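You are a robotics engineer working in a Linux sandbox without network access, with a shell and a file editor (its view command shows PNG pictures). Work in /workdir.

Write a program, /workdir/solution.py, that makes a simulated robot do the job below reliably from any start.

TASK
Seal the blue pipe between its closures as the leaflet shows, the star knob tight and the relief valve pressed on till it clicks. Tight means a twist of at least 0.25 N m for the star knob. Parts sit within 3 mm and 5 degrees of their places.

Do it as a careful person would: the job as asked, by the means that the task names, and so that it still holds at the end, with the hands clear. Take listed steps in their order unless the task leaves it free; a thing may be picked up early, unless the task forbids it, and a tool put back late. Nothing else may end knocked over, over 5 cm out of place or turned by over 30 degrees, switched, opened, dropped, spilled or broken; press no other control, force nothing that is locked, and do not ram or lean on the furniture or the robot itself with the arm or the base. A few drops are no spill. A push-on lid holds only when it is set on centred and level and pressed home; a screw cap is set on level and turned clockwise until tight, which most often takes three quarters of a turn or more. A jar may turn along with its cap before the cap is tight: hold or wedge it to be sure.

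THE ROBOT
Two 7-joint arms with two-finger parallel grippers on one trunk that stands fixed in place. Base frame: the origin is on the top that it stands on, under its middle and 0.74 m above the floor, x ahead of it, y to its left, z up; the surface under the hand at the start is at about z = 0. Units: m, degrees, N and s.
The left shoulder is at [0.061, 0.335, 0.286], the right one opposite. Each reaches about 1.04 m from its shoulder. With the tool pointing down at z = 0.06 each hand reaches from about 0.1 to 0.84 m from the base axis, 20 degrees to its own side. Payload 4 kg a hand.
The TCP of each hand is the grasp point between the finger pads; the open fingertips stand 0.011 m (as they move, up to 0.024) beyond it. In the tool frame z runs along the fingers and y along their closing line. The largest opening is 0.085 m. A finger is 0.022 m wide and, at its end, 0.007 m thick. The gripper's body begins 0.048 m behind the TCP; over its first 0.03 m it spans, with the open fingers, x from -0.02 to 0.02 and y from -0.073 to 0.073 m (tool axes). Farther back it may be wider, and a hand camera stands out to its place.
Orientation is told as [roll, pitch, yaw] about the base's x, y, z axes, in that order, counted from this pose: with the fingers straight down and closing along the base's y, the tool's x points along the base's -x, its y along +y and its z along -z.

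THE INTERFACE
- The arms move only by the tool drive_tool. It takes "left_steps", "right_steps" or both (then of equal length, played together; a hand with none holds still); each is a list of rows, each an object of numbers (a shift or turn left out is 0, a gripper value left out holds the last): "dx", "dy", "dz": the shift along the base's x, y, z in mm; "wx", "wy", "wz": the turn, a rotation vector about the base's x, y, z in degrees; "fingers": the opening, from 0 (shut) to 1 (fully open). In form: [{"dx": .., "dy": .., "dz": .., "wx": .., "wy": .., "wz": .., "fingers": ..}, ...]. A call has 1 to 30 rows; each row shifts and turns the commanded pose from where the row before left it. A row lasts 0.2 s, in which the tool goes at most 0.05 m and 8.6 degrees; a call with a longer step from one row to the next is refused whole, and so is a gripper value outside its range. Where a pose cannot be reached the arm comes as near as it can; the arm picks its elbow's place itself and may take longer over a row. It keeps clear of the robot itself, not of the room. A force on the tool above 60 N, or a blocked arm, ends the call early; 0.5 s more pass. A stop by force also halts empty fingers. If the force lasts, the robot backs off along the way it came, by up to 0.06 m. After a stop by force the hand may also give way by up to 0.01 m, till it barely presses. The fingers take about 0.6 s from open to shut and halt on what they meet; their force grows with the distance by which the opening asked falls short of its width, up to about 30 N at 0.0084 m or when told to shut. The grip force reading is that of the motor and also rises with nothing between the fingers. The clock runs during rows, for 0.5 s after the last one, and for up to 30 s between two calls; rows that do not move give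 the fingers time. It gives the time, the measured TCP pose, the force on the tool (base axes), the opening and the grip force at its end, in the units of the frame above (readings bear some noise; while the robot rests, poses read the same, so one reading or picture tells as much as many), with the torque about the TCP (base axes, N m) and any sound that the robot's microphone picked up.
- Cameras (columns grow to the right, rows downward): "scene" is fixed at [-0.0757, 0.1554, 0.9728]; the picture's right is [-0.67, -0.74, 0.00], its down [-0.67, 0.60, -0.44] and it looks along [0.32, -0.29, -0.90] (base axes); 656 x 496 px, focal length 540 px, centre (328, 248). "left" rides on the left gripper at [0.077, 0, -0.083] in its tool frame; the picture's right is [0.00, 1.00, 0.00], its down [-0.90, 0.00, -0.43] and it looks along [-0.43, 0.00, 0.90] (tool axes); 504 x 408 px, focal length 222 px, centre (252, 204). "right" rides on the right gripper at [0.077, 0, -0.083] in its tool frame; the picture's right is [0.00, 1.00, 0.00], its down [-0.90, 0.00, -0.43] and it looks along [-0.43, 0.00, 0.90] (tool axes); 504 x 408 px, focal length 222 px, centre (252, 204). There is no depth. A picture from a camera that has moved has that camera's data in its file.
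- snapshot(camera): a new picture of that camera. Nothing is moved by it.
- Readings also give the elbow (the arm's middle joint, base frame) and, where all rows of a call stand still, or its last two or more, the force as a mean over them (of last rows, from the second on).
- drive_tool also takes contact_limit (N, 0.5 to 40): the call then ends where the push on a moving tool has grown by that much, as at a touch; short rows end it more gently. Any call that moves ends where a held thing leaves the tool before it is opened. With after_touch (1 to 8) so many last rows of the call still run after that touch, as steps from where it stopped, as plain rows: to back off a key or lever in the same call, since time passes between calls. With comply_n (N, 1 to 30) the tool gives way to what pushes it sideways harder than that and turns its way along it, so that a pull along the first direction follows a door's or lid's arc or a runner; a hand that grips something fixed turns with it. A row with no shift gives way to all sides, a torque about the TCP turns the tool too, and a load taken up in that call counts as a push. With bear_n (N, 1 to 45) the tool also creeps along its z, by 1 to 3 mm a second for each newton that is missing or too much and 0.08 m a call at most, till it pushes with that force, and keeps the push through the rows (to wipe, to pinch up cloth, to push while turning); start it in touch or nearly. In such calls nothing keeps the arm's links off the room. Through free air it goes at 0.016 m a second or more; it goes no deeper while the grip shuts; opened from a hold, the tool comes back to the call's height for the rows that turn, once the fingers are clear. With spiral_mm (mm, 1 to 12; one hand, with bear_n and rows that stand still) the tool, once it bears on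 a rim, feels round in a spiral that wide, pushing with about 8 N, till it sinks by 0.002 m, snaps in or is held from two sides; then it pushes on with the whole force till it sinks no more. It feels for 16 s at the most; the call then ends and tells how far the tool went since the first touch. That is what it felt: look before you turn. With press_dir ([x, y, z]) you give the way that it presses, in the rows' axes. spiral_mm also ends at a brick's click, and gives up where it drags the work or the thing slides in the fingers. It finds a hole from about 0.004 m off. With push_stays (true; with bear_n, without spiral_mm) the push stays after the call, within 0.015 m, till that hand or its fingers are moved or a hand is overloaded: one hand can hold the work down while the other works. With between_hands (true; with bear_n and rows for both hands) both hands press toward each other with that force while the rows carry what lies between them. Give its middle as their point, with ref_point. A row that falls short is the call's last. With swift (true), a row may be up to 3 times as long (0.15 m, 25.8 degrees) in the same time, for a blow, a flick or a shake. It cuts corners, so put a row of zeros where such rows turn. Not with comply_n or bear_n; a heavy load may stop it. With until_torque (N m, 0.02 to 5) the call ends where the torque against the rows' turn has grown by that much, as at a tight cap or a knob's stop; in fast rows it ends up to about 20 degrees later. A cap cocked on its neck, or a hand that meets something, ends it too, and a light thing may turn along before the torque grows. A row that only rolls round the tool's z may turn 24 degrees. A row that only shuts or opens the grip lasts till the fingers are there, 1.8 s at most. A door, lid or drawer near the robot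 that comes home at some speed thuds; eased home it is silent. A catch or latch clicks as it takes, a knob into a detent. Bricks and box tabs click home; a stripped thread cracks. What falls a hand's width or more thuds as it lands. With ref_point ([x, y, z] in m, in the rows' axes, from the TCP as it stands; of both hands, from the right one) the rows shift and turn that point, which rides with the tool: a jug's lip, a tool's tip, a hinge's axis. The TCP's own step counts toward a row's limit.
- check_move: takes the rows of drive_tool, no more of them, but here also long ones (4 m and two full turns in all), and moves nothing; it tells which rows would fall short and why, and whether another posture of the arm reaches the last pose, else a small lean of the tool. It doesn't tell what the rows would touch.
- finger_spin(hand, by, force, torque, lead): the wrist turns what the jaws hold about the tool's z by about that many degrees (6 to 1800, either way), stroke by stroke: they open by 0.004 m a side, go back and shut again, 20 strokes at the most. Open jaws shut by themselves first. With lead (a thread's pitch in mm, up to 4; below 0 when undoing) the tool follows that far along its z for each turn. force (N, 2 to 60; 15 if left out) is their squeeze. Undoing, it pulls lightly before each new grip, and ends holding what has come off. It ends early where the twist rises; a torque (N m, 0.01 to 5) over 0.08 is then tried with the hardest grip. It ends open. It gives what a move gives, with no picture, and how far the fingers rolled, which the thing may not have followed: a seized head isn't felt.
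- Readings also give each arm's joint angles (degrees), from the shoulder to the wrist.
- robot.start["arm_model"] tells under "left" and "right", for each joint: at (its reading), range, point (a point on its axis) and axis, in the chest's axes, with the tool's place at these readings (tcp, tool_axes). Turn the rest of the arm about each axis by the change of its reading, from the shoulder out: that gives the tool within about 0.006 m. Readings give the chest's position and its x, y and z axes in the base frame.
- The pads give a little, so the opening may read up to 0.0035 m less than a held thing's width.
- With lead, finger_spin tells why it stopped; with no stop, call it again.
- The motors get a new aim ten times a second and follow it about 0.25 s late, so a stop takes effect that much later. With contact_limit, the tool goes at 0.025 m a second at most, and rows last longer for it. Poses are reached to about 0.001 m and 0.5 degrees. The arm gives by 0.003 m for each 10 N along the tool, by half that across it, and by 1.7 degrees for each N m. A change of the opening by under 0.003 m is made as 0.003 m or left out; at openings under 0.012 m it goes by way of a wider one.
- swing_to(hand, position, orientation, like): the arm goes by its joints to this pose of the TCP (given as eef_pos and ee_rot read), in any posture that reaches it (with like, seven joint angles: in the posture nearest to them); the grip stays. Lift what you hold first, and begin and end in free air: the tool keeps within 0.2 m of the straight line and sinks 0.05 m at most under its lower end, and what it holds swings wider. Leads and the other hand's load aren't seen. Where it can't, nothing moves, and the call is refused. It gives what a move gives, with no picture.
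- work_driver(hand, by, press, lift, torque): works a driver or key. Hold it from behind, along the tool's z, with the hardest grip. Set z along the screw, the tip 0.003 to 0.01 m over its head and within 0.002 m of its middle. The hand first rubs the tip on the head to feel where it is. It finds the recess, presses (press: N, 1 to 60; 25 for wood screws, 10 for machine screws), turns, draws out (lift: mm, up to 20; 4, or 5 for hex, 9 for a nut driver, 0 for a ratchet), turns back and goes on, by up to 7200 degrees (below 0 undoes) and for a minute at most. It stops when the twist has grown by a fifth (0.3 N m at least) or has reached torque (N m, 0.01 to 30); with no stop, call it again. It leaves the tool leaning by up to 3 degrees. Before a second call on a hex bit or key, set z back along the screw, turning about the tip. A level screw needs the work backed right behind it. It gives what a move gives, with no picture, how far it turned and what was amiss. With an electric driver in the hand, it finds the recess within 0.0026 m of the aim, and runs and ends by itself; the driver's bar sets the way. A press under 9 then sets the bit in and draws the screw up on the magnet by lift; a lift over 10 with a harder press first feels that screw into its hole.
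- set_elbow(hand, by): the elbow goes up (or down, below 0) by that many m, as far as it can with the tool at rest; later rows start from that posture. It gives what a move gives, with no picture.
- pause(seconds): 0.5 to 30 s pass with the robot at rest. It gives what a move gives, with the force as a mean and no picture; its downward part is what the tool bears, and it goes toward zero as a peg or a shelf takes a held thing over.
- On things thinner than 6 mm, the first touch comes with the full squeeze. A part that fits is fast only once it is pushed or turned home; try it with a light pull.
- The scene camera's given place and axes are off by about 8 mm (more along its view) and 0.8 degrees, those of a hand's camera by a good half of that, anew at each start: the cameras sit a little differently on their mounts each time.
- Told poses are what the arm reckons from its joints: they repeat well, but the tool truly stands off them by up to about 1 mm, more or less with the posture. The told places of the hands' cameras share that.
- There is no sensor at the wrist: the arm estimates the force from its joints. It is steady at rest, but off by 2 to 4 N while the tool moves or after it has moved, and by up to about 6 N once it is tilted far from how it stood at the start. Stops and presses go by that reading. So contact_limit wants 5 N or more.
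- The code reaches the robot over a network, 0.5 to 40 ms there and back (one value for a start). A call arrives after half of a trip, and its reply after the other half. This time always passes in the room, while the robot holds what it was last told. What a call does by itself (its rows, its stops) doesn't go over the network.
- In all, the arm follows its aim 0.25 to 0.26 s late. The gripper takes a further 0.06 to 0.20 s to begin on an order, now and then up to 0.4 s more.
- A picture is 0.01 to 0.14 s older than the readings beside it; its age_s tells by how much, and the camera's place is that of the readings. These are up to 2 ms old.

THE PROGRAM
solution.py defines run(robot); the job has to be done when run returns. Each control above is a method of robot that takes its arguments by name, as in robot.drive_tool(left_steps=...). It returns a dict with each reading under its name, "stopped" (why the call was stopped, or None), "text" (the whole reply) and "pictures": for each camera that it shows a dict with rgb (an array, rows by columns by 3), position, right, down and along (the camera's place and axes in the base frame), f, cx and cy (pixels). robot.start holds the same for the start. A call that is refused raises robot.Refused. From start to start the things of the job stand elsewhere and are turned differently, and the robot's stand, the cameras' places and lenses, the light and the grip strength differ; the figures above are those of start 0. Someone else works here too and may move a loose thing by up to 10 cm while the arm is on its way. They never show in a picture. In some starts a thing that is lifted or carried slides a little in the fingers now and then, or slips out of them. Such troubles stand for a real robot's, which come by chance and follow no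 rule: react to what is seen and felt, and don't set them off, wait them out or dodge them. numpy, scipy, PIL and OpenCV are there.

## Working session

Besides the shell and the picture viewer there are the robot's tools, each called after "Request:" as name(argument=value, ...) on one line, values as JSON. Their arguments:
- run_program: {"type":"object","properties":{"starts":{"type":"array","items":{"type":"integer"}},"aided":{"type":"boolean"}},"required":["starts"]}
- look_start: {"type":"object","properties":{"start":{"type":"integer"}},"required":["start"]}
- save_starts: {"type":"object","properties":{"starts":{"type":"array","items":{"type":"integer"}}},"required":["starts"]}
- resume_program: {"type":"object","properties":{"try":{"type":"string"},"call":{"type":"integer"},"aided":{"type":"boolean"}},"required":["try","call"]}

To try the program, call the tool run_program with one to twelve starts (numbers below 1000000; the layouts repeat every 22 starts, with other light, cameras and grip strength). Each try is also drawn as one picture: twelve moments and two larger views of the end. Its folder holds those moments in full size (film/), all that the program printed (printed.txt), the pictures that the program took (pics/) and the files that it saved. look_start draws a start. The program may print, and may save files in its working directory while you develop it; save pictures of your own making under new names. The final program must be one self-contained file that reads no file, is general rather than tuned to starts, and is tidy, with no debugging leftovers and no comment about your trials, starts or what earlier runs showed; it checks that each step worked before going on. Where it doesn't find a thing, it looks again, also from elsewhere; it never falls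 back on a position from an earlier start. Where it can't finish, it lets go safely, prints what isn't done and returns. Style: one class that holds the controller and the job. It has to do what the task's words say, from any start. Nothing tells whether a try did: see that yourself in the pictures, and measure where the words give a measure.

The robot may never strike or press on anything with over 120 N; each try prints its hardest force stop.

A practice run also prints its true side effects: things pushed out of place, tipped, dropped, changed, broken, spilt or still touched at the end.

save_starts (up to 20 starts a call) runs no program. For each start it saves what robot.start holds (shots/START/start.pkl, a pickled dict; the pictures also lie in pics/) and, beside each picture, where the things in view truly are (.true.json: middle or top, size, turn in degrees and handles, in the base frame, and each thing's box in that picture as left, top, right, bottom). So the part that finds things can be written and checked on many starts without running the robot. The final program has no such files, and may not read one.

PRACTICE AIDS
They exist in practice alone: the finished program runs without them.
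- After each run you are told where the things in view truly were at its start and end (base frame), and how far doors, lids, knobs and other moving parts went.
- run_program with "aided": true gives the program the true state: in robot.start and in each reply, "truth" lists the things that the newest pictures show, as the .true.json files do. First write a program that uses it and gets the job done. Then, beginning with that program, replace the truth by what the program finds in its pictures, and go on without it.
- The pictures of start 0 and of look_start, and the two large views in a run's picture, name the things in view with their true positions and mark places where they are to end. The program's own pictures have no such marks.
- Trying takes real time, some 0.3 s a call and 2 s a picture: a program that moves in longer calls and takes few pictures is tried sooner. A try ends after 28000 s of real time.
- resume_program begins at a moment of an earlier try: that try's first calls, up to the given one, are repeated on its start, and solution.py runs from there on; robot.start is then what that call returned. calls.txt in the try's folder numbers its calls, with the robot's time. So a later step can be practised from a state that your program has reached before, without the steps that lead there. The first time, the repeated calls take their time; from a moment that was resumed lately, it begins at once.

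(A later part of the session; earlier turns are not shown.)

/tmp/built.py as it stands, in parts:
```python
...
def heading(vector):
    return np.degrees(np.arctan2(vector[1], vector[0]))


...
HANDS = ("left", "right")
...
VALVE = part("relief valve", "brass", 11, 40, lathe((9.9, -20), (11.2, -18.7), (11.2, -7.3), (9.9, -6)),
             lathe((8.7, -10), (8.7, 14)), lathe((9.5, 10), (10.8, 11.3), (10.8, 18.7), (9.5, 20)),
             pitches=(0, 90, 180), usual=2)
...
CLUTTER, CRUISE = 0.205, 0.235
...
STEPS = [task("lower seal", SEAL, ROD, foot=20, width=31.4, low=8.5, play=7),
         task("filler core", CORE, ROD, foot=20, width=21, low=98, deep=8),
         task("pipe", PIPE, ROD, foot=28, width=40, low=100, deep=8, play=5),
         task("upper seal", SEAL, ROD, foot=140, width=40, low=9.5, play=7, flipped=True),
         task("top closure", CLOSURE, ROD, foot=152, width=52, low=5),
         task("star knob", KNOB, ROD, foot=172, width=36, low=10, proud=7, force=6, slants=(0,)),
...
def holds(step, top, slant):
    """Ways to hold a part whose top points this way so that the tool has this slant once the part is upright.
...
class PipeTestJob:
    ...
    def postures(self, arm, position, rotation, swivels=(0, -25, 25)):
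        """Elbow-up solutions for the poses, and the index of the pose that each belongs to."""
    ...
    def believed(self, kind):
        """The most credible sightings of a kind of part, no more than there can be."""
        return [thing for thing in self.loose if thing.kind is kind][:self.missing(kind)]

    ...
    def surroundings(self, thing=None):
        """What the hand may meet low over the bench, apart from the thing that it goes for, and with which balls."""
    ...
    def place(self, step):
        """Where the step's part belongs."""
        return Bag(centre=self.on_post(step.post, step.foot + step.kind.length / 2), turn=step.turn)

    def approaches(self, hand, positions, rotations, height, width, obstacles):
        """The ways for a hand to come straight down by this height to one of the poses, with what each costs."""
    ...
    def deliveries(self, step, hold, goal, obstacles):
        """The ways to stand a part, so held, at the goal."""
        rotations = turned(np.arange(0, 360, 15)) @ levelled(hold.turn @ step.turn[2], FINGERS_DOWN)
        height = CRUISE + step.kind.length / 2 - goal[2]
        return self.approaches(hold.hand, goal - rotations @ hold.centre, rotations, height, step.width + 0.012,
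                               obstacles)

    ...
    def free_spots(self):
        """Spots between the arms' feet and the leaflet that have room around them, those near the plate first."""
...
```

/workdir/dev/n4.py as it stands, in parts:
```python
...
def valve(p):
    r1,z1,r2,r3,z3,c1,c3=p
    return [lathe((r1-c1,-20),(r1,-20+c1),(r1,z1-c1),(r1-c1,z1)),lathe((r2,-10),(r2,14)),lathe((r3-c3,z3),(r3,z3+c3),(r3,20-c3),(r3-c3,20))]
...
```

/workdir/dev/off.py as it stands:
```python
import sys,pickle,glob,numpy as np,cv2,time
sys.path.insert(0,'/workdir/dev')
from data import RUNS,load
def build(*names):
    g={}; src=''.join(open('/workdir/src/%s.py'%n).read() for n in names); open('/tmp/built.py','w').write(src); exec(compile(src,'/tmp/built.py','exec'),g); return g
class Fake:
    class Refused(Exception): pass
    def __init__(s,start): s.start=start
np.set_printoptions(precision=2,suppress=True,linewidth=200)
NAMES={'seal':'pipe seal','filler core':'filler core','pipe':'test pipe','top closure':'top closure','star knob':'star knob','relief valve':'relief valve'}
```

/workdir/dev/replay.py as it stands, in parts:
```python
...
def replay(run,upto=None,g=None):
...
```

Request:
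run_program(starts=[4,5,9,11,13,3], aided=true)

```text
start 4: the program ran to its end; ended at 468 s after 196 calls; force stops 0; side effects: none; picture: runs/020_start4/film.png
truly, at the start (base frame, m): bottom closure middle [0.145, -0.063, 0.094], turned -101.0 degrees; pipe seal middle [0.055, 0.118, 0.008], turned 10.0 degrees; filler core middle [0.265, 0.109, 0.065], turned -69.0 degrees; test pipe middle [0.163, 0.187, 0.06], turned -89.0 degrees; pipe seal middle [0.003, -0.163, 0.008], turned -103.0 degrees; top closure middle [0.165, -0.39, 0.01], turned -113.0 degrees; star knob middle [0.2, -0.26, 0.012], turned 99.0 degrees; relief valve middle [0.355, -0.338, 0.011], turned -138.0 degrees; leaflet middle [0.477, 0.038, 0.133], turned -76.0 degrees; core peg middle [0.265, 0.109, 0.016], turned -69.0 degrees; reagent bottle middle [0.59, -0.54, 0.078], turned -105.0 degrees; retain box middle [0.59, -0.72, 0.038], turned -93.0 degrees
truly, at the end (base frame, m): bottom closure middle [0.145, -0.062, 0.094], turned -101.0 degrees; pipe seal middle [0.149, -0.04, 0.028], turned 11.0 degrees; test pipe middle [0.149, -0.041, 0.088], turned 16.0 degrees; top closure middle [0.149, -0.041, 0.162], turned -159.0 degrees; star knob middle [0.149, -0.041, 0.183], turned 62.0 degrees; relief valve middle [0.355, -0.338, 0.011], turned -138.0 degrees; core peg middle [0.265, 0.109, 0.016], turned -69.0 degrees; leaflet middle [0.477, 0.038, 0.133], turned -76.0 degrees
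e
  PLAN relief valve [ 353.4 -338.1   11.2] none None
  PLAN relief valve [ 353.4 -338.1   11.2] none None
  PLAN relief valve [ 353.4 -338.1   11.2] none None
  PLAN relief valve [ 353.4 -338.1   11.2] none None
  PLAN relief valve [ 353.4 -338.1   11.2] none None
Setback: no hand can take the relief valve
   LOOK 62 scene 0.1s plate q0.77 s0.74 u31.1 [131.5 -60.7] yaw-100.8 e[-13.5   1.3  -0.5]
         peg[266. 109.] p0 q0.90 l0.15 u1.7 | valve[ 353. -338.] p89 q0.87 l0.15 u2.0
STEP relief valve 466.0
  PLAN relief valve [ 353.4 -338.1   11.2] none None
  PLAN relief valve [ 353.4 -338.1   11.2] none None
  PLAN relief valve [ 353.4 -338.1   11.2] none None
  PLAN relief valve [ 353.4 -338.1   11.2] none None
  PLAN relief valve [ 353.4 -338.1   11.2] none None
  PLAN relief valve [ 353.4 -338.1   11.2] none None
  PLAN relief valve [ 353.4 -338.1   11.2] none None
  PLAN relief valve [ 353.4 -338.1   11.2] none None
  PLAN relief valve [ 353.4 -338.1   11.2] none None
  PLAN relief valve [ 353.4 -338.1   11.2] none None
  PLAN relief valve [ 353.4 -338.1   11.2] none None
  PLAN relief valve [ 353.4 -338.1   11.2] none None
Setback: no hand can take the relief valve
   LOOK 63 scene 0.1s plate q0.77 s0.74 u31.4 [131.6 -60.7] yaw-100.8 e[-13.4   1.3  -0.5]
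         peg[266. 109.] p0 q0.90 l0.15 u1.7 | valve[ 353. -338.] p89 q0.87 l0.15 u2.0
STEP relief valve 466.0
  PLAN relief valve [ 353.4 -338.1   11.2] none None
  PLAN relief valve [ 353.4 -338.1   11.2] none None
  PLAN relief valve [ 353.4 -338.1   11.2] none None
  PLAN relief valve [ 353.4 -338.1   11.2] none None
  PLAN relief valve [ 353.4 -338.1   11.2] none None
  PLAN relief valve [ 353.4 -338.1   11.2] none None
  PLAN relief valve [ 353.4 -338.1   11.2] none None
  PLAN relief valve [ 353.4 -338.1   11.2] none None
  PLAN relief valve [ 353.4 -338.1   11.2] none None
  PLAN relief valve [ 353.4 -338.1   11.2] none None
  PLAN relief valve [ 353.4 -338.1   11.2] none None
  PLAN relief valve [ 353.4 -338.1   11.2] none None
  PLAN relief valve [ 353.4 -338.1   11.2] none None
Setback: no hand can take the relief valve
   LOOK 64 scene 0.1s plate q0.76 s0.74 u31.4 [131.5 -60.8] yaw-100.8 e[-13.5   1.2  -0.5]
         peg[266. 109.] p0 q0.90 l0.15 u1.7 | valve[ 353. -338.] p89 q0.87 l0.15 u2.0
   LOOK 65 scene 0.1s plate q0.78 s0.74 u31.4 [131.5 -60.8] yaw-100.8 e[-13.5   1.2  -0.5]
         peg[266. 109.] p0 q0.90 l0.15 u1.7 | valve[ 353. -338.] p89 q0.87 l0.15 u2.0
Not done: relief valve

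start 5: the program ran to its end; ended at 459 s after 177 calls; force stops 0; side effects: none; picture: runs/020_start5/film.png
truly, at the start (base frame, m): bottom closure middle [0.172, 0.024, 0.094], turned -76.0 degrees; pipe seal middle [0.035, 0.15, 0.008], turned -109.0 degrees; filler core middle [0.221, 0.171, 0.065], turned -86.0 degrees; test pipe middle [0.158, 0.341, 0.06], turned -49.0 degrees; pipe seal middle [0.058, -0.095, 0.008], turned -60.0 degrees; top closure middle [0.011, -0.196, 0.01], turned 5.0 degrees; star knob middle [0.3, -0.117, 0.012], turned -115.0 degrees; relief valve middle [0.136, -0.115, 0.011], turned 151.0 degrees; leaflet middle [0.43, 0.18, 0.133], turned -102.0 degrees; reagent bottle middle [0.54, -0.39, 0.078], turned -105.0 degrees; core peg middle [0.221, 0.171, 0.016], turned -86.0 degrees
truly, at the end (base frame, m): bottom closure middle [0.172, 0.025, 0.094], turned -76.0 degrees; pipe seal middle [0.166, 0.045, 0.028], turned -124.0 degrees; test pipe middle [0.166, 0.045, 0.088], turned -19.0 degrees; top closure middle [0.167, 0.046, 0.162], turned 36.0 degrees; star knob middle [0.167, 0.046, 0.183], turned -152.0 degrees; relief valve middle [0.136, -0.115, 0.011], turned 151.0 degrees; core peg middle [0.22, 0.171, 0.016], turned -86.0 degrees; leaflet middle [0.43, 0.18, 0.133], turned -102.0 degrees; reagent bottle middle [0.54, -0.39, 0.078], turned -105.0 degrees; retain box middle [0.54, -0.57, 0.038], turned -93.0 degrees
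PLAN relief valve [ 134.8 -114.    11.2] none None
  PLAN relief valve [ 134.8 -114.    11.2] none None
Setback: no hand can take the relief valve
   LOOK 61 scene 0.1s noplate [(0.0, 0.0)]
         peg[220. 171.] p0 q0.94 l0.15 u1.4 | valve[ 135. -114.] p90 q0.89 l0.15 u1.8
STEP relief valve 449.6
  PLAN relief valve [ 134.8 -114.    11.2] none None
  PLAN relief valve [ 134.8 -114.    11.2] none None
  PLAN relief valve [ 134.8 -114.    11.2] none None
  PLAN relief valve [ 134.8 -114.    11.2] none None
  PLAN relief valve [ 134.8 -114.    11.2] none None
  PLAN relief valve [ 134.8 -114.    11.2] none None
  PLAN relief valve [ 134.8 -114.    11.2] none None
  PLAN relief valve [ 134.8 -114.    11.2] none None
  PLAN relief valve [ 134.8 -114.    11.2] none None
  PLAN relief valve [ 134.8 -114.    11.2] none None
Setback: no hand can take the relief valve
   LOOK 62 scene 0.1s noplate [(0.0, 0.0)]
         peg[220. 171.] p0 q0.94 l0.15 u1.4 | valve[ 135. -114.] p90 q0.89 l0.15 u1.8
STEP relief valve 449.6
  PLAN relief valve [ 134.8 -114.    11.2] none None
  PLAN relief valve [ 134.8 -114.    11.2] none None
  PLAN relief valve [ 134.8 -114.    11.2] none None
  PLAN relief valve [ 134.8 -114.    11.2] none None
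  PLAN relief valve [ 134.8 -114.    11.2] none None
  PLAN relief valve [ 134.8 -114.    11.2] none None
  PLAN relief valve [ 134.8 -114.    11.2] none None
  PLAN relief valve [ 134.8 -114.    11.2] none None
  PLAN relief valve [ 134.8 -114.    11.2] none None
Setback: no hand can take the relief valve
   LOOK 63 scene 0.1s noplate [(0.0, 0.0)]
         peg[220. 171.] p0 q0.94 l0.15 u1.4 | valve[ 135. -114.] p90 q0.89 l0.15 u1.8
STEP relief valve 449.6
  PLAN relief valve [ 134.8 -114.    11.2] none None
  PLAN relief valve [ 134.8 -114.    11.2] none None
  PLAN relief valve [ 134.8 -114.    11.2] none None
  PLAN relief valve [ 134.8 -114.    11.2] none None
  PLAN relief valve [ 134.8 -114.    11.2] none None
  PLAN relief valve [ 134.8 -114.    11.2] none None
  PLAN relief valve [ 134.8 -114.    11.2] none None
  PLAN relief valve [ 134.8 -114.    11.2] none None
  PLAN relief valve [ 134.8 -114.    11.2] none None
Setback: no hand can take the relief valve
   LOOK 64 scene 0.1s noplate [(0.0, 0.0)]
         peg[220. 171.] p0 q0.94 l0.15 u1.4 | valve[ 135. -114.] p90 q0.89 l0.15 u1.8
   LOOK 65 scene 0.1s noplate [(0.0, 0.0)]
         peg[220. 171.] p0 q0.94 l0.15 u1.4 | valve[ 135. -114.] p90 q0.89 l0.15 u1.8
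Not done: relief valve

start 9: the program ran to its end; ended at 513 s after 218 calls; force stops 0; side effects: none; picture: runs/020_start9/film.png
truly, at the start (base frame, m): bottom closure middle [0.201, -0.037, 0.094], turned -73.0 degrees; pipe seal middle [0.146, 0.215, 0.008], turned -68.0 degrees; filler core middle [0.275, 0.179, 0.065], turned -82.0 degrees; test pipe middle [0.168, 0.318, 0.06], turned -110.0 degrees; pipe seal middle [0.085, -0.16, 0.008], turned -77.0 degrees; top closure middle [0.165, -0.265, 0.01], turned -115.0 degrees; star knob middle [0.183, -0.167, 0.012], turned -65.0 degrees; relief valve middle [0.328, -0.145, 0.011], turned 148.0 degrees; leaflet middle [0.491, 0.04, 0.133], turned -96.0 degrees; reagent bottle middle [0.59, -0.44, 0.078], turned -105.0 degrees; core peg middle [0.275, 0.179, 0.016], turned -82.0 degrees
truly, at the end (base frame, m): bottom closure middle [0.201, -0.037, 0.094], turned -73.0 degrees; pipe seal middle [0.194, -0.016, 0.028], turned 3.0 degrees; test pipe middle [0.193, -0.017, 0.088], turned -95.0 degrees; top closure middle [0.194, -0.016, 0.162], turned -176.0 degrees; star knob middle [0.194, -0.016, 0.183], turned -86.0 degrees; relief valve middle [0.328, -0.145, 0.011], turned 148.0 degrees; core peg middle [0.275, 0.179, 0.016], turned -82.0 degrees; leaflet middle [0.491, 0.04, 0.133], turned -96.0 degrees; reagent bottle middle [0.59, -0.44, 0.078], turned -105.0 degrees
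  11.2] none None
  PLAN relief valve [ 328.7 -145.9   11.2] none None
  PLAN relief valve [ 328.7 -145.9   11.2] none None
  PLAN relief valve [ 328.7 -145.9   11.2] none None
  PLAN relief valve [ 328.7 -145.9   11.2] none None
Setback: no hand can take the relief valve
   LOOK 72 scene 0.1s plate q0.69 s0.92 u32.6 [194.4 -39.5] yaw-72.7 e[-6.6 -2.5 -0.5]
         valve[ 329. -146.] p90 q0.89 l0.15 u1.6 | peg[275. 179.] p0 q0.84 l0.15 u2.5
STEP relief valve 498.9
  PLAN relief valve [ 328.7 -145.9   11.2] none None
  PLAN relief valve [ 328.7 -145.9   11.2] none None
  PLAN relief valve [ 328.7 -145.9   11.2] none None
  PLAN relief valve [ 328.7 -145.9   11.2] none None
  PLAN relief valve [ 328.7 -145.9   11.2] none None
  PLAN relief valve [ 328.7 -145.9   11.2] none None
  PLAN relief valve [ 328.7 -145.9   11.2] none None
  PLAN relief valve [ 328.7 -145.9   11.2] none None
  PLAN relief valve [ 328.7 -145.9   11.2] none None
  PLAN relief valve [ 328.7 -145.9   11.2] none None
  PLAN relief valve [ 328.7 -145.9   11.2] none None
  PLAN relief valve [ 328.7 -145.9   11.2] none None
  PLAN relief valve [ 328.7 -145.9   11.2] none None
Setback: no hand can take the relief valve
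   LOOK 73 scene 0.1s plate q0.69 s0.92 u32.6 [194.5 -39.6] yaw-72.7 e[-6.5 -2.6 -0.5]
         valve[ 329. -146.] p90 q0.89 l0.15 u1.6 | peg[275. 179.] p0 q0.84 l0.15 u2.5
STEP relief valve 498.9
  PLAN relief valve [ 328.7 -145.9   11.2] none None
  PLAN relief valve [ 328.7 -145.9   11.2] none None
  PLAN relief valve [ 328.7 -145.9   11.2] none None
  PLAN relief valve [ 328.7 -145.9   11.2] none None
  PLAN relief valve [ 328.7 -145.9   11.2] none None
  PLAN relief valve [ 328.7 -145.9   11.2] none None
  PLAN relief valve [ 328.7 -145.9   11.2] none None
  PLAN relief valve [ 328.7 -145.9   11.2] none None
  PLAN relief valve [ 328.7 -145.9   11.2] none None
  PLAN relief valve [ 328.7 -145.9   11.2] none None
  PLAN relief valve [ 328.7 -145.9   11.2] none None
  PLAN relief valve [ 328.7 -145.9   11.2] none None
  PLAN relief valve [ 328.7 -145.9   11.2] none None
Setback: no hand can take the relief valve
   LOOK 74 scene 0.1s plate q0.69 s0.92 u32.6 [194.5 -39.5] yaw-72.6 e[-6.5 -2.5 -0.5]
         valve[ 329. -146.] p90 q0.89 l0.15 u1.6 | peg[275. 179.] p0 q0.84 l0.15 u2.5
   LOOK 75 scene 0.1s plate q0.69 s0.92 u32.6 [194.5 -39.5] yaw-72.6 e[-6.5 -2.5 -0.5]
         valve[ 329. -146.] p90 q0.89 l0.15 u1.6 | peg[275. 179.] p0 q0.84 l0.15 u2.5
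Not done: relief valve

start 11: the program ran to its end; ended at 624 s after 262 calls; force stops 0; side effects: none; picture: runs/020_start11/film.png
truly, at the start (base frame, m): bottom closure middle [0.19, -0.122, 0.094], turned -115.0 degrees; pipe seal middle [0.047, -0.105, 0.008], turned -98.0 degrees; filler core middle [0.092, 0.066, 0.065], turned -95.0 degrees; test pipe middle [-0.01, 0.1, 0.06], turned -163.0 degrees; pipe seal middle [0.149, -0.288, 0.008], turned -120.0 degrees; star knob middle [0.174, -0.368, 0.012], turned -85.0 degrees; relief valve middle [0.178, -0.455, 0.011], turned 29.0 degrees; leaflet middle [0.401, -0.188, 0.133], turned -95.0 degrees; reagent bottle middle [0.54, -0.59, 0.078], turned -105.0 degrees; retain box middle [0.54, -0.77, 0.038], turned -93.0 degrees
truly, at the end (base frame, m): bottom closure middle [0.19, -0.121, 0.094], turned -116.0 degrees; pipe seal middle [0.2, -0.102, 0.028], turned -8.0 degrees; test pipe middle [0.2, -0.103, 0.088], turned -89.0 degrees; top closure middle [0.2, -0.102, 0.162], turned -47.0 degrees; star knob middle [0.2, -0.101, 0.183], turned -161.0 degrees; relief valve middle [0.165, -0.173, 0.048], turned -45.0 degrees; leaflet middle [0.401, -0.188, 0.133], turned -95.0 degrees; core peg middle [0.092, 0.066, 0.016], turned -95.0 degrees
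.   0.1  0.8] r[-0.  -1.3  0. ] e[-0.6  0.6 -0.9] now e[-0.   0.2 -0.5]
      joints [ 16.2  48.5  31.3 136.  -47.7  71.   18.6]
    612.7 r drive 6x{'dx': -0.01, 'dy': 0.06, 'dz': -4.34} {'contact_limit': 10} -> [ 176.  -184.2   71. ] [0.1, -55.4, 135.1] F [2.2, -0.3, -0.7] w 20.9 41.2 ["stopped in row 6 (right hand): the force on the tool changed by as much as was asked; the commanded pose now lies on the row's line, as far along as the tool got"]
      foot 33.0 (rest 33.5)
    613.6 r drive 1x{'fingers': 0.39}  -> [ 176.  -184.2   71. ] [0.1, -55.4, 135.1] F [2.3, -0.1, -1.1] w 33.5 0.1 
   LOOK 75 right 0.0s plate q0.59 s0.77 u2.4 [ 188.8 -119.4] yaw-115.9 e[-1.2  1.6 -0.5]
         peg[92. 66.] p0 q0.88 l0.15 u1.8
      SEAT relief valve foot 32.5 (rest 33.5, home 28.0) q0.66 s1.00 [-0.2  0.4] tilt 0  e[-0.3  1.  -0.5] T2
    614.8 r drive 2x{'dz': 25.4}  -> [ 175.1 -184.6  122.3] [-0.1, -54.9, 135.0] F [2.6, -0.8, -2.0] w 33.5 0.0 
    616.0 r drive 1x{'fingers': 0.0}  -> [ 175.6 -184.3  121.8] [-0.1, -55.0, 135.1] F [2.4, -0.6, -0.4] w 0.0 33.3 
    616.7 r drive 1x{'dx': -1.1, 'dy': 1.36, 'dz': -18.99, 'wx': 0.2, 'wy': 0.36, 'wz': 0.16}  -> [ 174.4 -182.7  103.1] [0.4, -55.7, 134.7] F [2.7, -1.2, -0.4] w 0.0 32.8 
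      joints [ 15.9  46.8  30.8 135.9 -46.4  71.7  16.5]
    618.5 r drive 7x{'dx': 0.01, 'dy': -0.03, 'dz': -3.9, 'wx': -0.01, 'wy': -0.05, 'wz': 0.02} {'contact_limit': 22} -> [ 173.5 -181.9   90.7] [0.0, -55.6, 135.1] F [3.9, -0.3, -0.5] w 0.0 32.5 ['heard: snap', "stopped in row 6 (right hand): the force on the tool changed by as much as was asked; the commanded pose now lies on the row's line, as far along as the tool got"]
    619.3 r drive 1x{'dx': 1.0, 'dy': -1.04, 'dz': 26.11, 'wx': -0.18, 'wy': -0.1, 'wz': 0.08}  -> [ 175.7 -183.5  117. ] [0.1, -54.9, 135.3] F [2.1, -1.5, -1.7] w 0.0 32.7 
    620.8 r drive 1x{'fingers': 1.0}  -> [ 175.2 -183.5  117.4] [0.2, -55.0, 135.3] F [2.9, -1.1, -2.6] w 85.3 0.1 
   LOOK 76 right 0.3s plate q0.51 s0.80 u1.6 [ 189.3 -119.9] yaw-116.1 e[-0.7  1.1 -0.5]
         peg[92. 66.] p0 q0.88 l0.15 u1.8
      SEAT relief valve foot 28.0 (rest 33.5, home 28.0) q0.76 s1.00 [ 0.1 -0.4] tilt 0  e[-1.2  0.7 -0. ]
    623.3 r drive 8x{'dz': 18.73}  -> [ 175.2 -183.7  267.2] [0.2, -54.8, 135.3] F [3.1, -0.4, -2.2] w 85.3 0.1 
    624.4 r drive 3x{'dz': 26.67}  -> [ 175.8 -183.5  346.7] [0.2, -54.7, 135.3] F [1.4, 0.8, -1.8] w 85.3 0.0 
The pipe is sealed, the star knob is tight and the relief valve is on.

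start 13: the program ran to its end; ended at 506 s after 205 calls; force stops 0; side effects: none; picture: runs/020_start13/film.png
truly, at the start (base frame, m): bottom closure middle [0.222, 0.289, 0.094], turned -115.0 degrees; pipe seal middle [0.197, 0.451, 0.008], turned -101.0 degrees; filler core middle [0.253, 0.541, 0.065], turned -103.0 degrees; test pipe middle [0.059, 0.543, 0.06], turned -96.0 degrees; pipe seal middle [0.143, 0.155, 0.008], turned -104.0 degrees; top closure middle [0.101, 0.026, 0.01], turned -78.0 degrees; star knob middle [0.229, 0.161, 0.012], turned -97.0 degrees; relief valve middle [0.353, 0.087, 0.011], turned -16.0 degrees; leaflet middle [0.477, 0.379, 0.133], turned -72.0 degrees; reagent bottle middle [0.59, -0.14, 0.078], turned -105.0 degrees; core peg middle [0.253, 0.541, 0.016], turned -103.0 degrees
truly, at the end (base frame, m): bottom closure middle [0.222, 0.289, 0.094], turned -115.0 degrees; pipe seal middle [0.231, 0.309, 0.028], turned -85.0 degrees; filler core middle [0.232, 0.31, 0.077], turned -118.0 degrees; test pipe middle [0.232, 0.309, 0.088], turned 174.0 degrees; pipe seal middle [0.232, 0.31, 0.148], turned -90.0 degrees; top closure middle [0.232, 0.309, 0.162], turned -155.0 degrees; star knob middle [0.232, 0.309, 0.183], turned -125.0 degrees; leaflet middle [0.477, 0.379, 0.133], turned -72.0 degrees; core peg middle [0.253, 0.541, 0.016], turned -103.0 degrees
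] none None
  PLAN relief valve [352.8  87.4  11.2] none None
  PLAN relief valve [352.8  87.4  11.2] none None
  PLAN relief valve [352.8  87.4  11.2] none None
  PLAN relief valve [352.8  87.4  11.2] none None
  PLAN relief valve [352.8  87.4  11.2] none None
  PLAN relief valve [352.8  87.4  11.2] none None
Setback: no hand can take the relief valve
   LOOK 70 scene 0.1s plate q0.68 s0.92 u37.8 [214.8 287.9] yaw-114.7 e[-7.2 -1.1 -0.5]
         valve[353.  87.] p89 q0.89 l0.15 u1.6 | peg[253. 540.] p0 q0.87 l0.15 u1.7
STEP relief valve 493.0
  PLAN relief valve [352.8  87.4  11.2] none None
  PLAN relief valve [352.8  87.4  11.2] none None
  PLAN relief valve [352.8  87.4  11.2] none None
  PLAN relief valve [352.8  87.4  11.2] none None
  PLAN relief valve [352.8  87.4  11.2] none None
  PLAN relief valve [352.8  87.4  11.2] none None
  PLAN relief valve [352.8  87.4  11.2] none None
  PLAN relief valve [352.8  87.4  11.2] none None
  PLAN relief valve [352.8  87.4  11.2] none None
  PLAN relief valve [352.8  87.4  11.2] none None
  PLAN relief valve [352.8  87.4  11.2] none None
  PLAN relief valve [352.8  87.4  11.2] none None
  PLAN relief valve [352.8  87.4  11.2] none None
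Setback: no hand can take the relief valve
   LOOK 71 scene 0.1s plate q0.69 s0.92 u37.8 [214.8 287.9] yaw-114.7 e[-7.2 -1.1 -0.5]
         valve[353.  87.] p89 q0.89 l0.15 u1.6 | peg[253. 540.] p0 q0.87 l0.15 u1.7
STEP relief valve 493.0
  PLAN relief valve [352.8  87.4  11.2] none None
  PLAN relief valve [352.8  87.4  11.2] none None
  PLAN relief valve [352.8  87.4  11.2] none None
  PLAN relief valve [352.8  87.4  11.2] none None
  PLAN relief valve [352.8  87.4  11.2] none None
  PLAN relief valve [352.8  87.4  11.2] none None
  PLAN relief valve [352.8  87.4  11.2] none None
  PLAN relief valve [352.8  87.4  11.2] none None
  PLAN relief valve [352.8  87.4  11.2] none None
  PLAN relief valve [352.8  87.4  11.2] none None
  PLAN relief valve [352.8  87.4  11.2] none None
  PLAN relief valve [352.8  87.4  11.2] none None
  PLAN relief valve [352.8  87.4  11.2] none None
Setback: no hand can take the relief valve
   LOOK 72 scene 0.1s plate q0.68 s0.92 u37.8 [214.8 287.9] yaw-114.7 e[-7.2 -1.1 -0.5]
         valve[353.  87.] p89 q0.89 l0.15 u1.6 | peg[253. 540.] p0 q0.87 l0.15 u1.7
   LOOK 73 scene 0.1s plate q0.68 s0.92 u37.8 [214.8 287.9] yaw-114.7 e[-7.2 -1.1 -0.5]
         valve[353.  87.] p89 q0.89 l0.15 u1.6 | peg[253. 540.] p0 q0.87 l0.15 u1.7
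Not done: relief valve

start 3: the program ran to its end; ended at 625 s after 291 calls; force stops 0; side effects: none; picture: runs/020_start3/film.png
truly, at the start (base frame, m): bottom closure middle [0.27, -0.331, 0.094], turned 102.0 degrees; pipe seal middle [0.142, -0.236, 0.008], turned -107.0 degrees; filler core middle [0.175, -0.117, 0.065], turned -59.0 degrees; test pipe middle [0.059, -0.143, 0.06], turned -29.0 degrees; pipe seal middle [0.36, -0.502, 0.008], turned -64.0 degrees; top closure middle [0.417, -0.557, 0.01], turned -21.0 degrees; star knob middle [0.425, -0.392, 0.012], turned -25.0 degrees; relief valve middle [0.439, -0.47, 0.011], turned 23.0 degrees; leaflet middle [0.431, -0.103, 0.133], turned -35.0 degrees
truly, at the end (base frame, m): bottom closure middle [0.27, -0.331, 0.094], turned 102.0 degrees; pipe seal middle [0.274, -0.353, 0.028], turned -65.0 degrees; filler core middle [0.274, -0.353, 0.077], turned 62.0 degrees; test pipe middle [0.274, -0.353, 0.088], turned 52.0 degrees; pipe seal middle [0.275, -0.353, 0.148], turned -81.0 degrees; top closure middle [0.275, -0.353, 0.162], turned -81.0 degrees; star knob middle [0.275, -0.353, 0.183], turned -139.0 degrees; relief valve middle [0.258, -0.275, 0.048], turned 103.0 degrees; leaflet middle [0.431, -0.103, 0.133], turned -35.0 degrees; core peg middle [0.175, -0.117, 0.016], turned -59.0 degrees
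, 0.56, 0.55, 0.64] s0.56 d[0.9 0.1 0.5] r[0.1 2.6 0.2] e[-0.3 -1.6  1.2] T2 now e[-0.5 -0.6  0.7] T2
      joints [  91.6   50.2   33.7  127.7   14.5   50.8 -147.5]
    614.0 r drive 5x{'dx': 0.03, 'dy': 0.09, 'dz': -4.84, 'wx': 0.04, 'wy': 0.01} {'contact_limit': 10} -> [ 254.2 -259.9   72.8] [0.1, 54.8, 104.7] F [0.5, -1.8, -0.6] w 20.8 36.4 ["stopped in row 5 (right hand): the force on the tool changed by as much as was asked; the commanded pose now lies on the row's line, as far along as the tool got"]
      foot 34.7 (rest 33.5)
    615.1 r drive 1x{'fingers': 0.39}  -> [ 254.1 -258.8   73.6] [0.1, 54.8, 104.7] F [0.5, -1.3, 0.7] w 33.6 0.0 
   LOOK 91 right 0.0s plate q0.68 s0.42 u2.4 [ 271.  -331.9] yaw101.6 e[ 1.  -0.9 -0.5]
         peg[ 175. -118.] p0 q0.82 l0.15 u2.0
      SEAT relief valve foot 35.8 (rest 33.5, home 28.0) q0.63 s1.00 [-0.2 -0.5] tilt 0  e[-0.6 -0.6  1.8] T3
    616.1 r drive 2x{'dz': 24.18}  -> [ 254.1 -259.7  121.8] [0.1, 54.6, 104.7] F [0.2, -2.0, -0.2] w 33.6 0.0 
    617.2 r drive 1x{'fingers': 0.0}  -> [ 254.1 -259.6  121.6] [0.1, 55.2, 104.7] F [0.1, -1.8, -0.2] w 0.0 29.9 
    617.9 r drive 1x{'dx': 0.8, 'dy': -1.25, 'dz': -18.63, 'wx': 0.39, 'wy': 0.1}  -> [ 255.3 -260.9  103.2] [0.1, 54.8, 104.7] F [1.0, -0.7, 1.9] w 0.0 29.7 
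      joints [  92.2   48.    35.1  128.1   15.1   52.  -146.4]
    619.7 r drive 7x{'dx': -0.06, 'dy': 0.01, 'dz': -3.89} {'contact_limit': 22} -> [ 254.9 -260.1   91.1] [-0.1, 55.1, 104.6] F [0.1, 0.9, 1.3] w 0.0 29.3 ['heard: snap', "stopped in row 7 (right hand): the force on the tool changed by as much as was asked; the commanded pose now lies on the row's line, as far along as the tool got"]
    620.4 r drive 1x{'dy': -0.75, 'dz': 25.87, 'wx': 0.26, 'wy': 0.19, 'wz': -0.06}  -> [ 254.7 -261.1  117.3] [0.8, 54.1, 105.3] F [0.2, -0.5, 0.9] w 0.0 29.3 
    621.7 r drive 1x{'fingers': 1.0}  -> [ 255.1 -261.   117. ] [0.8, 54.2, 105.3] F [0.3, -0.3, 0.7] w 85.2 0.1 
   LOOK 92 right 0.0s plate q0.63 s0.83 u1.4 [ 269.9 -331.5] yaw101.6 e[-0.1 -0.5 -0.5]
         peg[ 175. -118.] p0 q0.82 l0.15 u2.0
      SEAT relief valve foot 28.6 (rest 33.5, home 28.0) q0.72 s1.00 [-0.2 -0.6] tilt 1  e[-0.  -0.3  0.6] T1
    623.7 r drive 7x{'dz': 18.89}  -> [ 255.1 -261.3  249.8] [0.8, 53.9, 105.3] F [-0.9, -0.1, 0.5] w 85.2 0.1 
    624.8 r drive 3x{'dz': 26.67}  -> [ 255.  -260.8  329.6] [0.7, 53.9, 105.3] F [0.0, -0.8, 0.3] w 85.2 0.0 
The pipe is sealed, the star knob is tight and the relief valve is on.
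```

```bash
cd /workdir/dev; cat replay.py; cat p1.py; grep -h "Setback\|SEAT\|ADOPT\|STEP" ../runs/020_start{11,3}/printed.txt | cut -c1-220
```

```text
from off import *
def replay(run,upto=None,g=None):
    L=pickle.load(open(run+'/log.pkl','rb')); fs=sorted(glob.glob(run+'/pics/*.png'))
    fs=[run+'/pics/000_%s.png'%c for c in('scene','left','right')]+[f for f in fs if '/000_' not in f]
    assert len(fs)==len(L['log']),(len(fs),len(L['log']))
    job=g['PipeTestJob'](Fake(L['start'])); Bag=g['Bag']
    for e,f in zip(L['log'],fs):
        e['file']=f; e['pic']['rgb']=cv2.imread(f)[...,::-1].copy(); job.state=e['state']; job.seated=g['STEPS'][:e['seated']]
        h=e['held']
        job.held=h and Bag(hand=h['hand'],centre=h['centre'],turn=h['turn'],step=g['STEPS'][e['seated']],kind=g['STEPS'][e['seated']].kind,width=job.width(h['hand']))
        if h: job.loose=[t for t in job.loose if not(t.kind is job.held.kind and np.linalg.norm((t.centre-job.position(h['hand']))[:2])<.04)]
        v=job.look(e['cam'],e['pic'])
        yield job,e,v
        if e['n']==upto: return
from off import *
globals().update(build('a_head','b_robot','c_see','d_move','e_job'))
for run in RUNS:
    L=load(run); job=PipeTestJob(Fake(L['start']))
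    for e in L['log']:
        job.state=e['state']; job.look(e['cam'],e['pic'])
    out=[]; t=time.time()
    for step in STEPS:
        plans=[job.plan(step,x,job.place(step).centre,step.slants) for x in job.believed(step.kind)] if job.plate else []
        r=min(filter(None,plans),key=lambda p:p.cost,default=None)
        out.append('NONE%d'%len(plans) if not r else '%s %.1f %d/%d'%(r.hold.hand[0],r.cost,round(angle_between(r.pick.rotation[:,2],-UP))*np.sign(r.pick.rotation[2,0]),round(angle_between(r.drop.rotation[:,2],-UP))*np.sign(r.drop.rotation[2,0])))
        if r: job.loose=[x for x in job.loose if x is not r.thing]
        job.seated.append(step)
    print(L['n'],' | '.join(out),'%.1fs'%(time.time()-t),flush=True)
STEP lower seal 13.0
      SEAT lower seal foot 20.8 (rest 20.0, home 20.0) q0.62 s1.00 [-0.8  0.1] tilt 4  e[-1.6 -1.1  0.8]
STEP filler core 62.6
   LOOK 16 left 0.2s noplate [(0.8, 0.17)] | HELD q[0.81, 0.82, 0.84, 0.8] s0.87 d[ 0.   0.3 -3.4] r[-0.5  1.   0.1] e[ 0.1 -0.1  3.1] ADOPT now e[ 0.1 -0.1  3.1]
   LOOK 17 left 0.2s plate q0.76 s0.99 u1.8 [ 189.6 -122.1] yaw-115.1 e[-0.4 -0.1 -0.5] | HELD q[0.78, 0.78, 0.77, 0.78] s0.87 d[ 0.1 -0.1  3.5] r[ 0. -1. -0.] e[-0.1 -0.8  0.1] T1 ADOPT now e[-0.1 -0.8  0.1] T1
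      SEAT filler core foot 20.1 (rest 20.0, home 20.0) q0.60 s1.00 [ 0.3 -0.9] tilt 2  e[ 0.4 -0.6  0.1]
STEP pipe 107.6
      SEAT pipe foot 27.6 (rest 28.0, home 28.0) q0.70 s1.00 [-0.4  0.2] tilt 2  e[-1.   1.3 -0.4]
STEP upper seal 157.3
      SEAT upper seal foot 142.1 (rest 140.0, home 140.0) q0.31 s1.00 [ 0.1 -0.5] tilt 1  e[-0.5 -0.6  2.1]
STEP top closure 209.4
      SEAT top closure foot 151.4 (rest 152.0, home 152.0) q0.53 s1.00 [ 0.1 -0.2] tilt 0  e[-0.6 -0.  -0.6]
STEP star knob 254.7
Setback: something is in the way of the left hand
STEP star knob 273.7
Setback: something is in the way of the left hand
STEP star knob 282.5
      SEAT star knob foot 178.8 (rest 179.0, home 172.0) q0.80 s1.00 [-0.2  0.2] tilt 0  e[ 0.   0.  -0.7]
      SEAT star knob foot 171.4 (rest 179.0, home 172.0) q0.80 s1.00 [ 0.3 -0.3] tilt 0  e[-0.4 -0.4 -0.1]
STEP relief valve 569.7
      SEAT relief valve foot 32.5 (rest 33.5, home 28.0) q0.66 s1.00 [-0.2  0.4] tilt 0  e[-0.3  1.  -0.5] T2
      SEAT relief valve foot 28.0 (rest 33.5, home 28.0) q0.76 s1.00 [ 0.1 -0.4] tilt 0  e[-1.2  0.7 -0. ]
STEP lower seal 5.8
      SEAT lower seal foot 20.8 (rest 20.0, home 20.0) q0.69 s1.00 [-0.2 -0.4] tilt 4  e[0.2 0.  0.8]
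STEP filler core 57.5
Setback: the filler core slipped out of the hand
STEP filler core 91.4
      SEAT filler core foot 19.3 (rest 20.0, home 20.0) q0.65 s1.00 [-0.4 -0.3] tilt 0  e[ 0.6  0.4 -0.7]
STEP pipe 131.3
   LOOK 31 left 0.3s noplate [(0.86, 0.16)] | HELD q[0.9, 0.9, 0.9, 0.89] s0.71 d[-1.5 -0.1 -0.2] r[ 0.  -0.9  0. ] e[ 0.6  0.  -0.4] ADOPT now e[ 0.6  0.  -0.4]
   LOOK 32 left 0.4s plate q0.91 s0.33 u5.8 [ 269.5 -330.9] yaw102.0 e[-0.5  0.1 -0.5] | HELD q[0.87, 0.87, 0.86, 0.88] s0.71 d[ 0.5 -0.   1.1] r[-0.   1.1 -0. ] e[ 0.3  0.5 -1.7] T1 ADOPT now e[ 0.3  0.5 -1.7] T1
      SEAT pipe foot 27.0 (rest 28.0, home 28.0) q0.96 s1.00 [-0.2 -1.2] tilt 1  e[ 0.5 -0.3 -1. ]
STEP upper seal 172.2
Setback: the seal is not where it was
STEP upper seal 197.6
      SEAT upper seal foot 139.3 (rest 140.0, home 140.0) q0.61 s1.00 [-0.3 -0.1] tilt 1  e[-0.8 -0.5 -0.7]
STEP top closure 243.4
      SEAT top closure foot 152.0 (rest 152.0, home 152.0) q0.63 s1.00 [0.  0.2] tilt 0  e[-0.6 -0.3  0. ]
STEP star knob 279.9
Setback: the star knob slipped out of the hand
STEP star knob 297.6
   LOOK 71 right 0.2s plate q0.74 s0.78 u2.6 [ 270.2 -330.8] yaw101.6 e[ 0.2  0.2 -0.5] | HELD q[0.54, 0.55, 0.56, 0.69] s0.84 d[-1.1  0.  -0.8] r[  2.8 -22.    0. ] e[-1.1 -0.8 -1.9] T46 ADOPT now e[-1.1 -0.8 -1.9] T46
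   LOOK 74 right 0.2s plate q0.80 s0.52 u2.7 [ 269.7 -330.7] yaw101.9 e[-0.3  0.3 -0.5] | HELD q[0.68, 0.66, 0.65, 0.83] s0.76 d[ 0.6 -0.1 -2.9] r[  0.5 -13.2  -0.5] e[-0.6 -0.3 -1.4] T21 ADOPT now e[-0.6 -0.3 -1.4] T21
      SEAT star knob foot 181.1 (rest 179.0, home 172.0) q0.77 s1.00 [ 0.3 -0.3] tilt 0  e[-0.3  0.3  1.6]
      SEAT star knob foot 180.0 (rest 179.0, home 172.0) q0.77 s1.00 [ 0.4 -0.2] tilt 0  e[-0.2  0.4  0.5]
      SEAT star knob foot 178.2 (rest 179.0, home 172.0) q0.86 s1.00 [0.2 0.1] tilt 0  e[ 0.3  1.  -1.3]
      SEAT star knob foot 171.1 (rest 179.0, home 172.0) q0.70 s1.00 [-0.1  0.2] tilt 0  e[-0.6 -0.3 -0.4]
STEP relief valve 560.2
   LOOK 84 right 0.1s plate q0.62 s0.34 u4.9 [ 269.7 -331.2] yaw101.8 e[-0.3 -0.2 -0.5] | HELD q[0.5, 0.5, 0.49, 0.6] s0.59 d[-0.1  0.2  1.3] r[-0.   2.8 -0. ] e[-0.  -1.4  2.1] ADOPT now e[-0.  -1.4  2.1]
   LOOK 85 right 0.1s plate q0.64 s0.47 u2.2 [ 270.2 -331.7] yaw101.9 e[ 0.2 -0.7 -0.5] | HELD q[0.57, 0.53, 0.53, 0.61] s0.62 d[-0.9 -0.1  1.5] r[-0.   1.9 -0. ] e[ 0.1 -2.1 -0.4] T3 ADOPT now e[ 0.1 -2.1 -0.4] T3
      SEAT relief valve foot 38.5 (rest 33.5, home 28.0) q0.63 s1.00 [ 0.3 -0.4] tilt 1  e[-0.2 -0.5  1.5] T2
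      SEAT relief valve foot 38.8 (rest 33.5, home 28.0) q0.66 s1.00 [ 0.  -0.3] tilt 1  e[-0.4 -0.4  1.8] T2
      SEAT relief valve foot 37.5 (rest 33.5, home 28.0) q0.65 s1.00 [ 0.4 -0.7] tilt 0  e[-0.  -0.8  0.5] T2
      SEAT relief valve foot 35.8 (rest 33.5, home 28.0) q0.63 s1.00 [-0.2 -0.5] tilt 0  e[-0.6 -0.6  1.8] T3
      SEAT relief valve foot 28.6 (rest 33.5, home 28.0) q0.72 s1.00 [-0.2 -0.6] tilt 1  e[-0.  -0.3  0.6] T1
```

View /workdir/runs/020_start9/film.png

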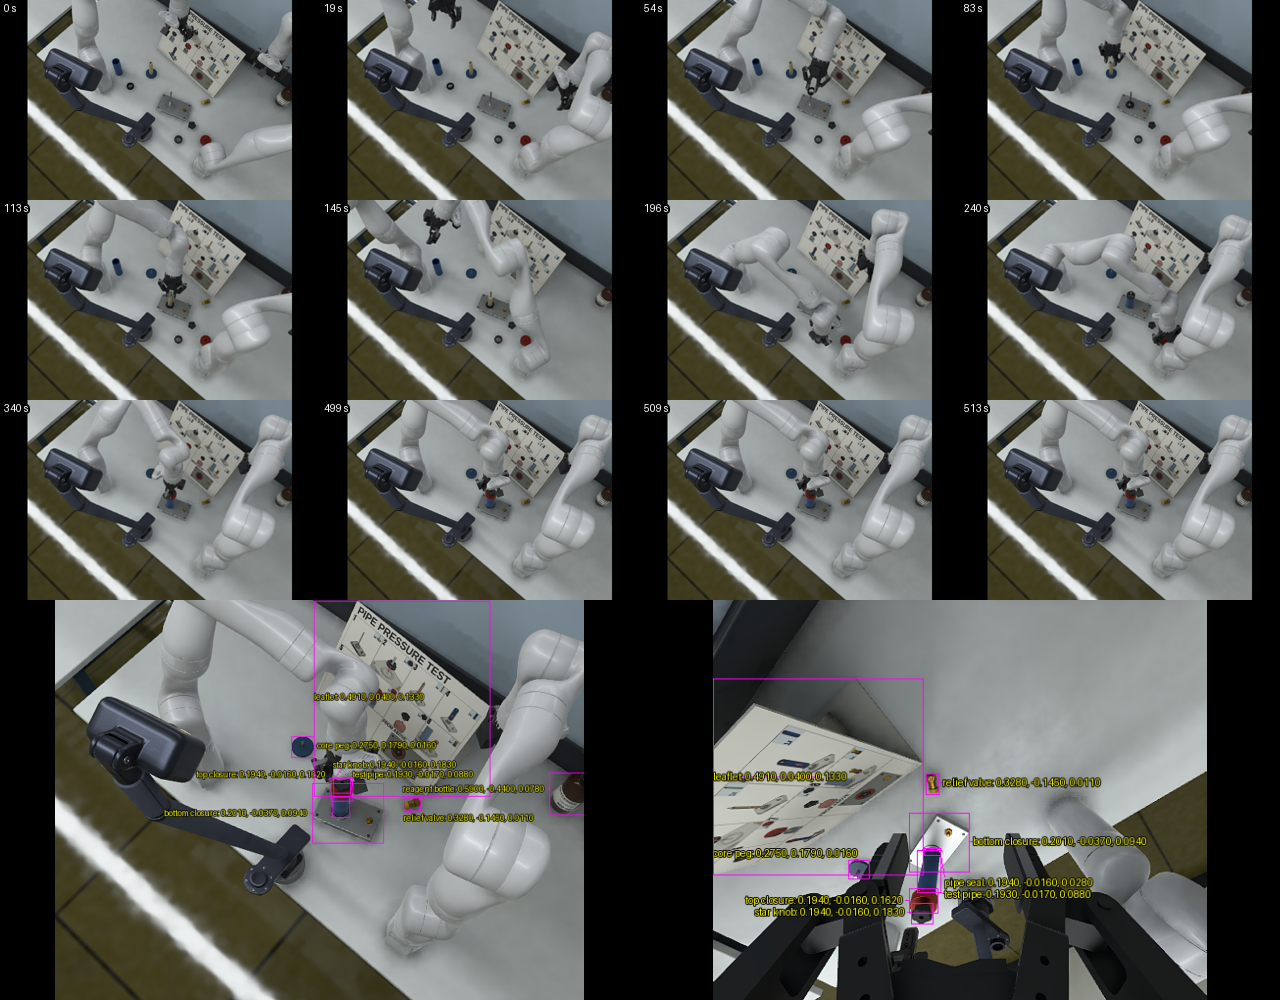

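```bash
cd /workdir/dev; cat off.py; cat > r1.py <<'E'
from replay import *
G=build('a_head','b_robot','c_see','d_move','e_job'); globals().update(G)
np.set_printoptions(precision=1,suppress=True,linewidth=200)
for run in sys.argv[1:]:
    run='/workdir/runs/'+run
    for job,e,v in replay(run,g=G):
        if e['seated']==6: break
    job.held=None
    pickle.dump(dict(plate=vars(job.plate),leaflet=vars(job.leaflet),wall=vars(job.wall),state=job.state,loose=[dict(kind=t.kind.name,centre=t.centre,turn=t.turn,error=t.error,credit=t.credit,lead=t.lead) for t in job.loose]),open(run+'/valve.pkl','wb'))
    step=STEPS[6]; thing=job.believed(VALVE)[0]; top=thing.turn[:,2]
    print(run,1000*thing.centre,heading(top),'spots',[(1000*s[:2]).round().tolist() for s in job.free_spots()])
    for hand in HANDS:
        out=[]
        for slant in (38,45,55,65,75,90,105,-38,-45,-55,-65,-75,-90,-105):
            for hold,rot in holds(step,top,slant):
                hold.hand=hand
                ik=len(job.postures(job.arms[hand],thing.centre-rot@hold.centre,rot)[0])
                picks=job.approaches(hand,thing.centre-rot@hold.centre,rot,CRUISE,step.width+.018,job.surroundings(thing))
                d=job.deliveries(step,hold,job.place(step).centre,job.surroundings())
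                out.append('%d:%d/%d/%d'%(slant,ik,len(picks),len(d)))
        print('  ',hand,*out)
E
python3 r1.py 020_start4 020_start5 020_start9 020_start13
```

```text
import sys,pickle,glob,numpy as np,cv2,time
sys.path.insert(0,'/workdir/dev')
from data import RUNS,load
def build(*names):
    g={}; src=''.join(open('/workdir/src/%s.py'%n).read() for n in names); open('/tmp/built.py','w').write(src); exec(compile(src,'/tmp/built.py','exec'),g); return g
class Fake:
    class Refused(Exception): pass
    def __init__(s,start): s.start=start
np.set_printoptions(precision=2,suppress=True,linewidth=200)
NAMES={'seal':'pipe seal','filler core':'filler core','pipe':'test pipe','top closure':'top closure','star knob':'star knob','relief valve':'relief valve'}
/workdir/runs/020_start4 [ 353.4 -338.1   11.2] -137.70106712585917 spots [[283.0, -117.0], [282.0, -25.0], [104.0, -239.0], [263.0, -195.0], [132.0, 124.0], [177.0, -263.0], [62.0, 187.0], [140.0, 206.0], [351.0, -174.0], [75.0, 257.0], [149.0, 276.0], [225.0, 238.0]]
   left 38:0/0/17 45:0/0/11 55:0/0/8 65:0/0/4 75:0/0/0 90:0/0/0 105:3/0/0 -38:0/0/17 -45:0/0/11 -55:0/0/8 -65:0/0/4 -75:0/0/0 -90:0/0/0 -105:3/0/0
   right 38:0/0/9 45:0/0/9 55:0/0/10 65:0/0/10 75:0/0/10 90:5/2/0 105:4/3/0 -38:0/0/9 -45:0/0/10 -55:0/0/13 -65:0/0/14 -75:0/0/0 -90:5/2/0 -105:4/3/0
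/workdir/runs/020_start5 [ 135.8 -114.8   11.2] 150.81215412962342 spots [[85.0, 189.0], [105.0, 266.0], [107.0, -231.0], [173.0, 297.0], [78.0, -167.0], [249.0, 304.0], [98.0, 336.0], [65.0, -289.0], [284.0, 379.0]]
   left 38:3/0/34 45:6/0/9 55:6/0/1 65:5/0/1 75:4/0/0 90:3/3/0 105:3/3/0 -38:3/0/35 -45:6/0/9 -55:6/0/1 -65:5/0/1 -75:4/3/0 -90:3/3/0 -105:3/3/0
   right 38:4/0/21 45:4/0/12 55:4/0/11 65:4/0/7 75:4/0/3 90:0/0/0 105:0/0/0 -38:3/0/20 -45:3/0/12 -55:3/0/11 -65:4/0/7 -75:4/3/0 -90:0/0/0 -105:0/0/0
/workdir/runs/020_start9 [ 329.2 -145.5   11.2] 148.1338863520528 spots [[72.0, -117.0], [67.0, -28.0], [312.0, 1.0], [110.0, 130.0], [203.0, -220.0], [310.0, 76.0], [96.0, -230.0], [185.0, 141.0], [100.0, 202.0], [163.0, 238.0], [82.0, -311.0], [109.0, 288.0], [255.0, 271.0]]
   left 38:4/0/23 45:4/0/24 55:5/0/12 65:6/0/2 75:3/3/0 90:2/2/0 105:2/2/0 -38:4/0/23 -45:4/0/24 -55:5/0/12 -65:6/5/2 -75:4/4/0 -90:3/3/0 -105:3/3/0
   right 38:5/0/19 45:4/0/19 55:3/0/8 65:4/0/7 75:6/6/6 90:5/5/0 105:3/3/0 -38:5/0/22 -45:4/0/23 -55:3/0/9 -65:5/5/7 -75:6/6/0 -90:5/5/0 -105:3/3/0
/workdir/runs/020_start13 [352.8  87.4  11.2] -15.851731170530906 spots [[97.0, 344.0], [332.0, 194.0], [154.0, 119.0], [85.0, 158.0], [260.0, 439.0], [205.0, 67.0], [279.0, 140.0], [91.0, 61.0], [230.0, 1.0], [143.0, 3.0], [315.0, -18.0], [184.0, -62.0], [94.0, -54.0], [132.0, -115.0], [99.0, -193.0], [75.0, -273.0]]
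   left 38:3/0/12 45:3/0/13 55:3/0/12 65:3/3/10 75:3/3/5 90:5/4/0 105:6/3/0 -38:2/0/24 -45:2/0/24 -55:2/0/23 -65:3/2/18 -75:3/2/0 -90:5/4/0 -105:6/3/0
   right 38:4/0/44 45:4/0/45 55:4/0/38 65:4/4/29 75:4/4/18 90:3/3/0 105:4/4/0 -38:4/0/42 -45:4/0/44 -55:4/0/34 -65:4/4/27 -75:4/4/0 -90:3/3/0 -105:4/4/0
```

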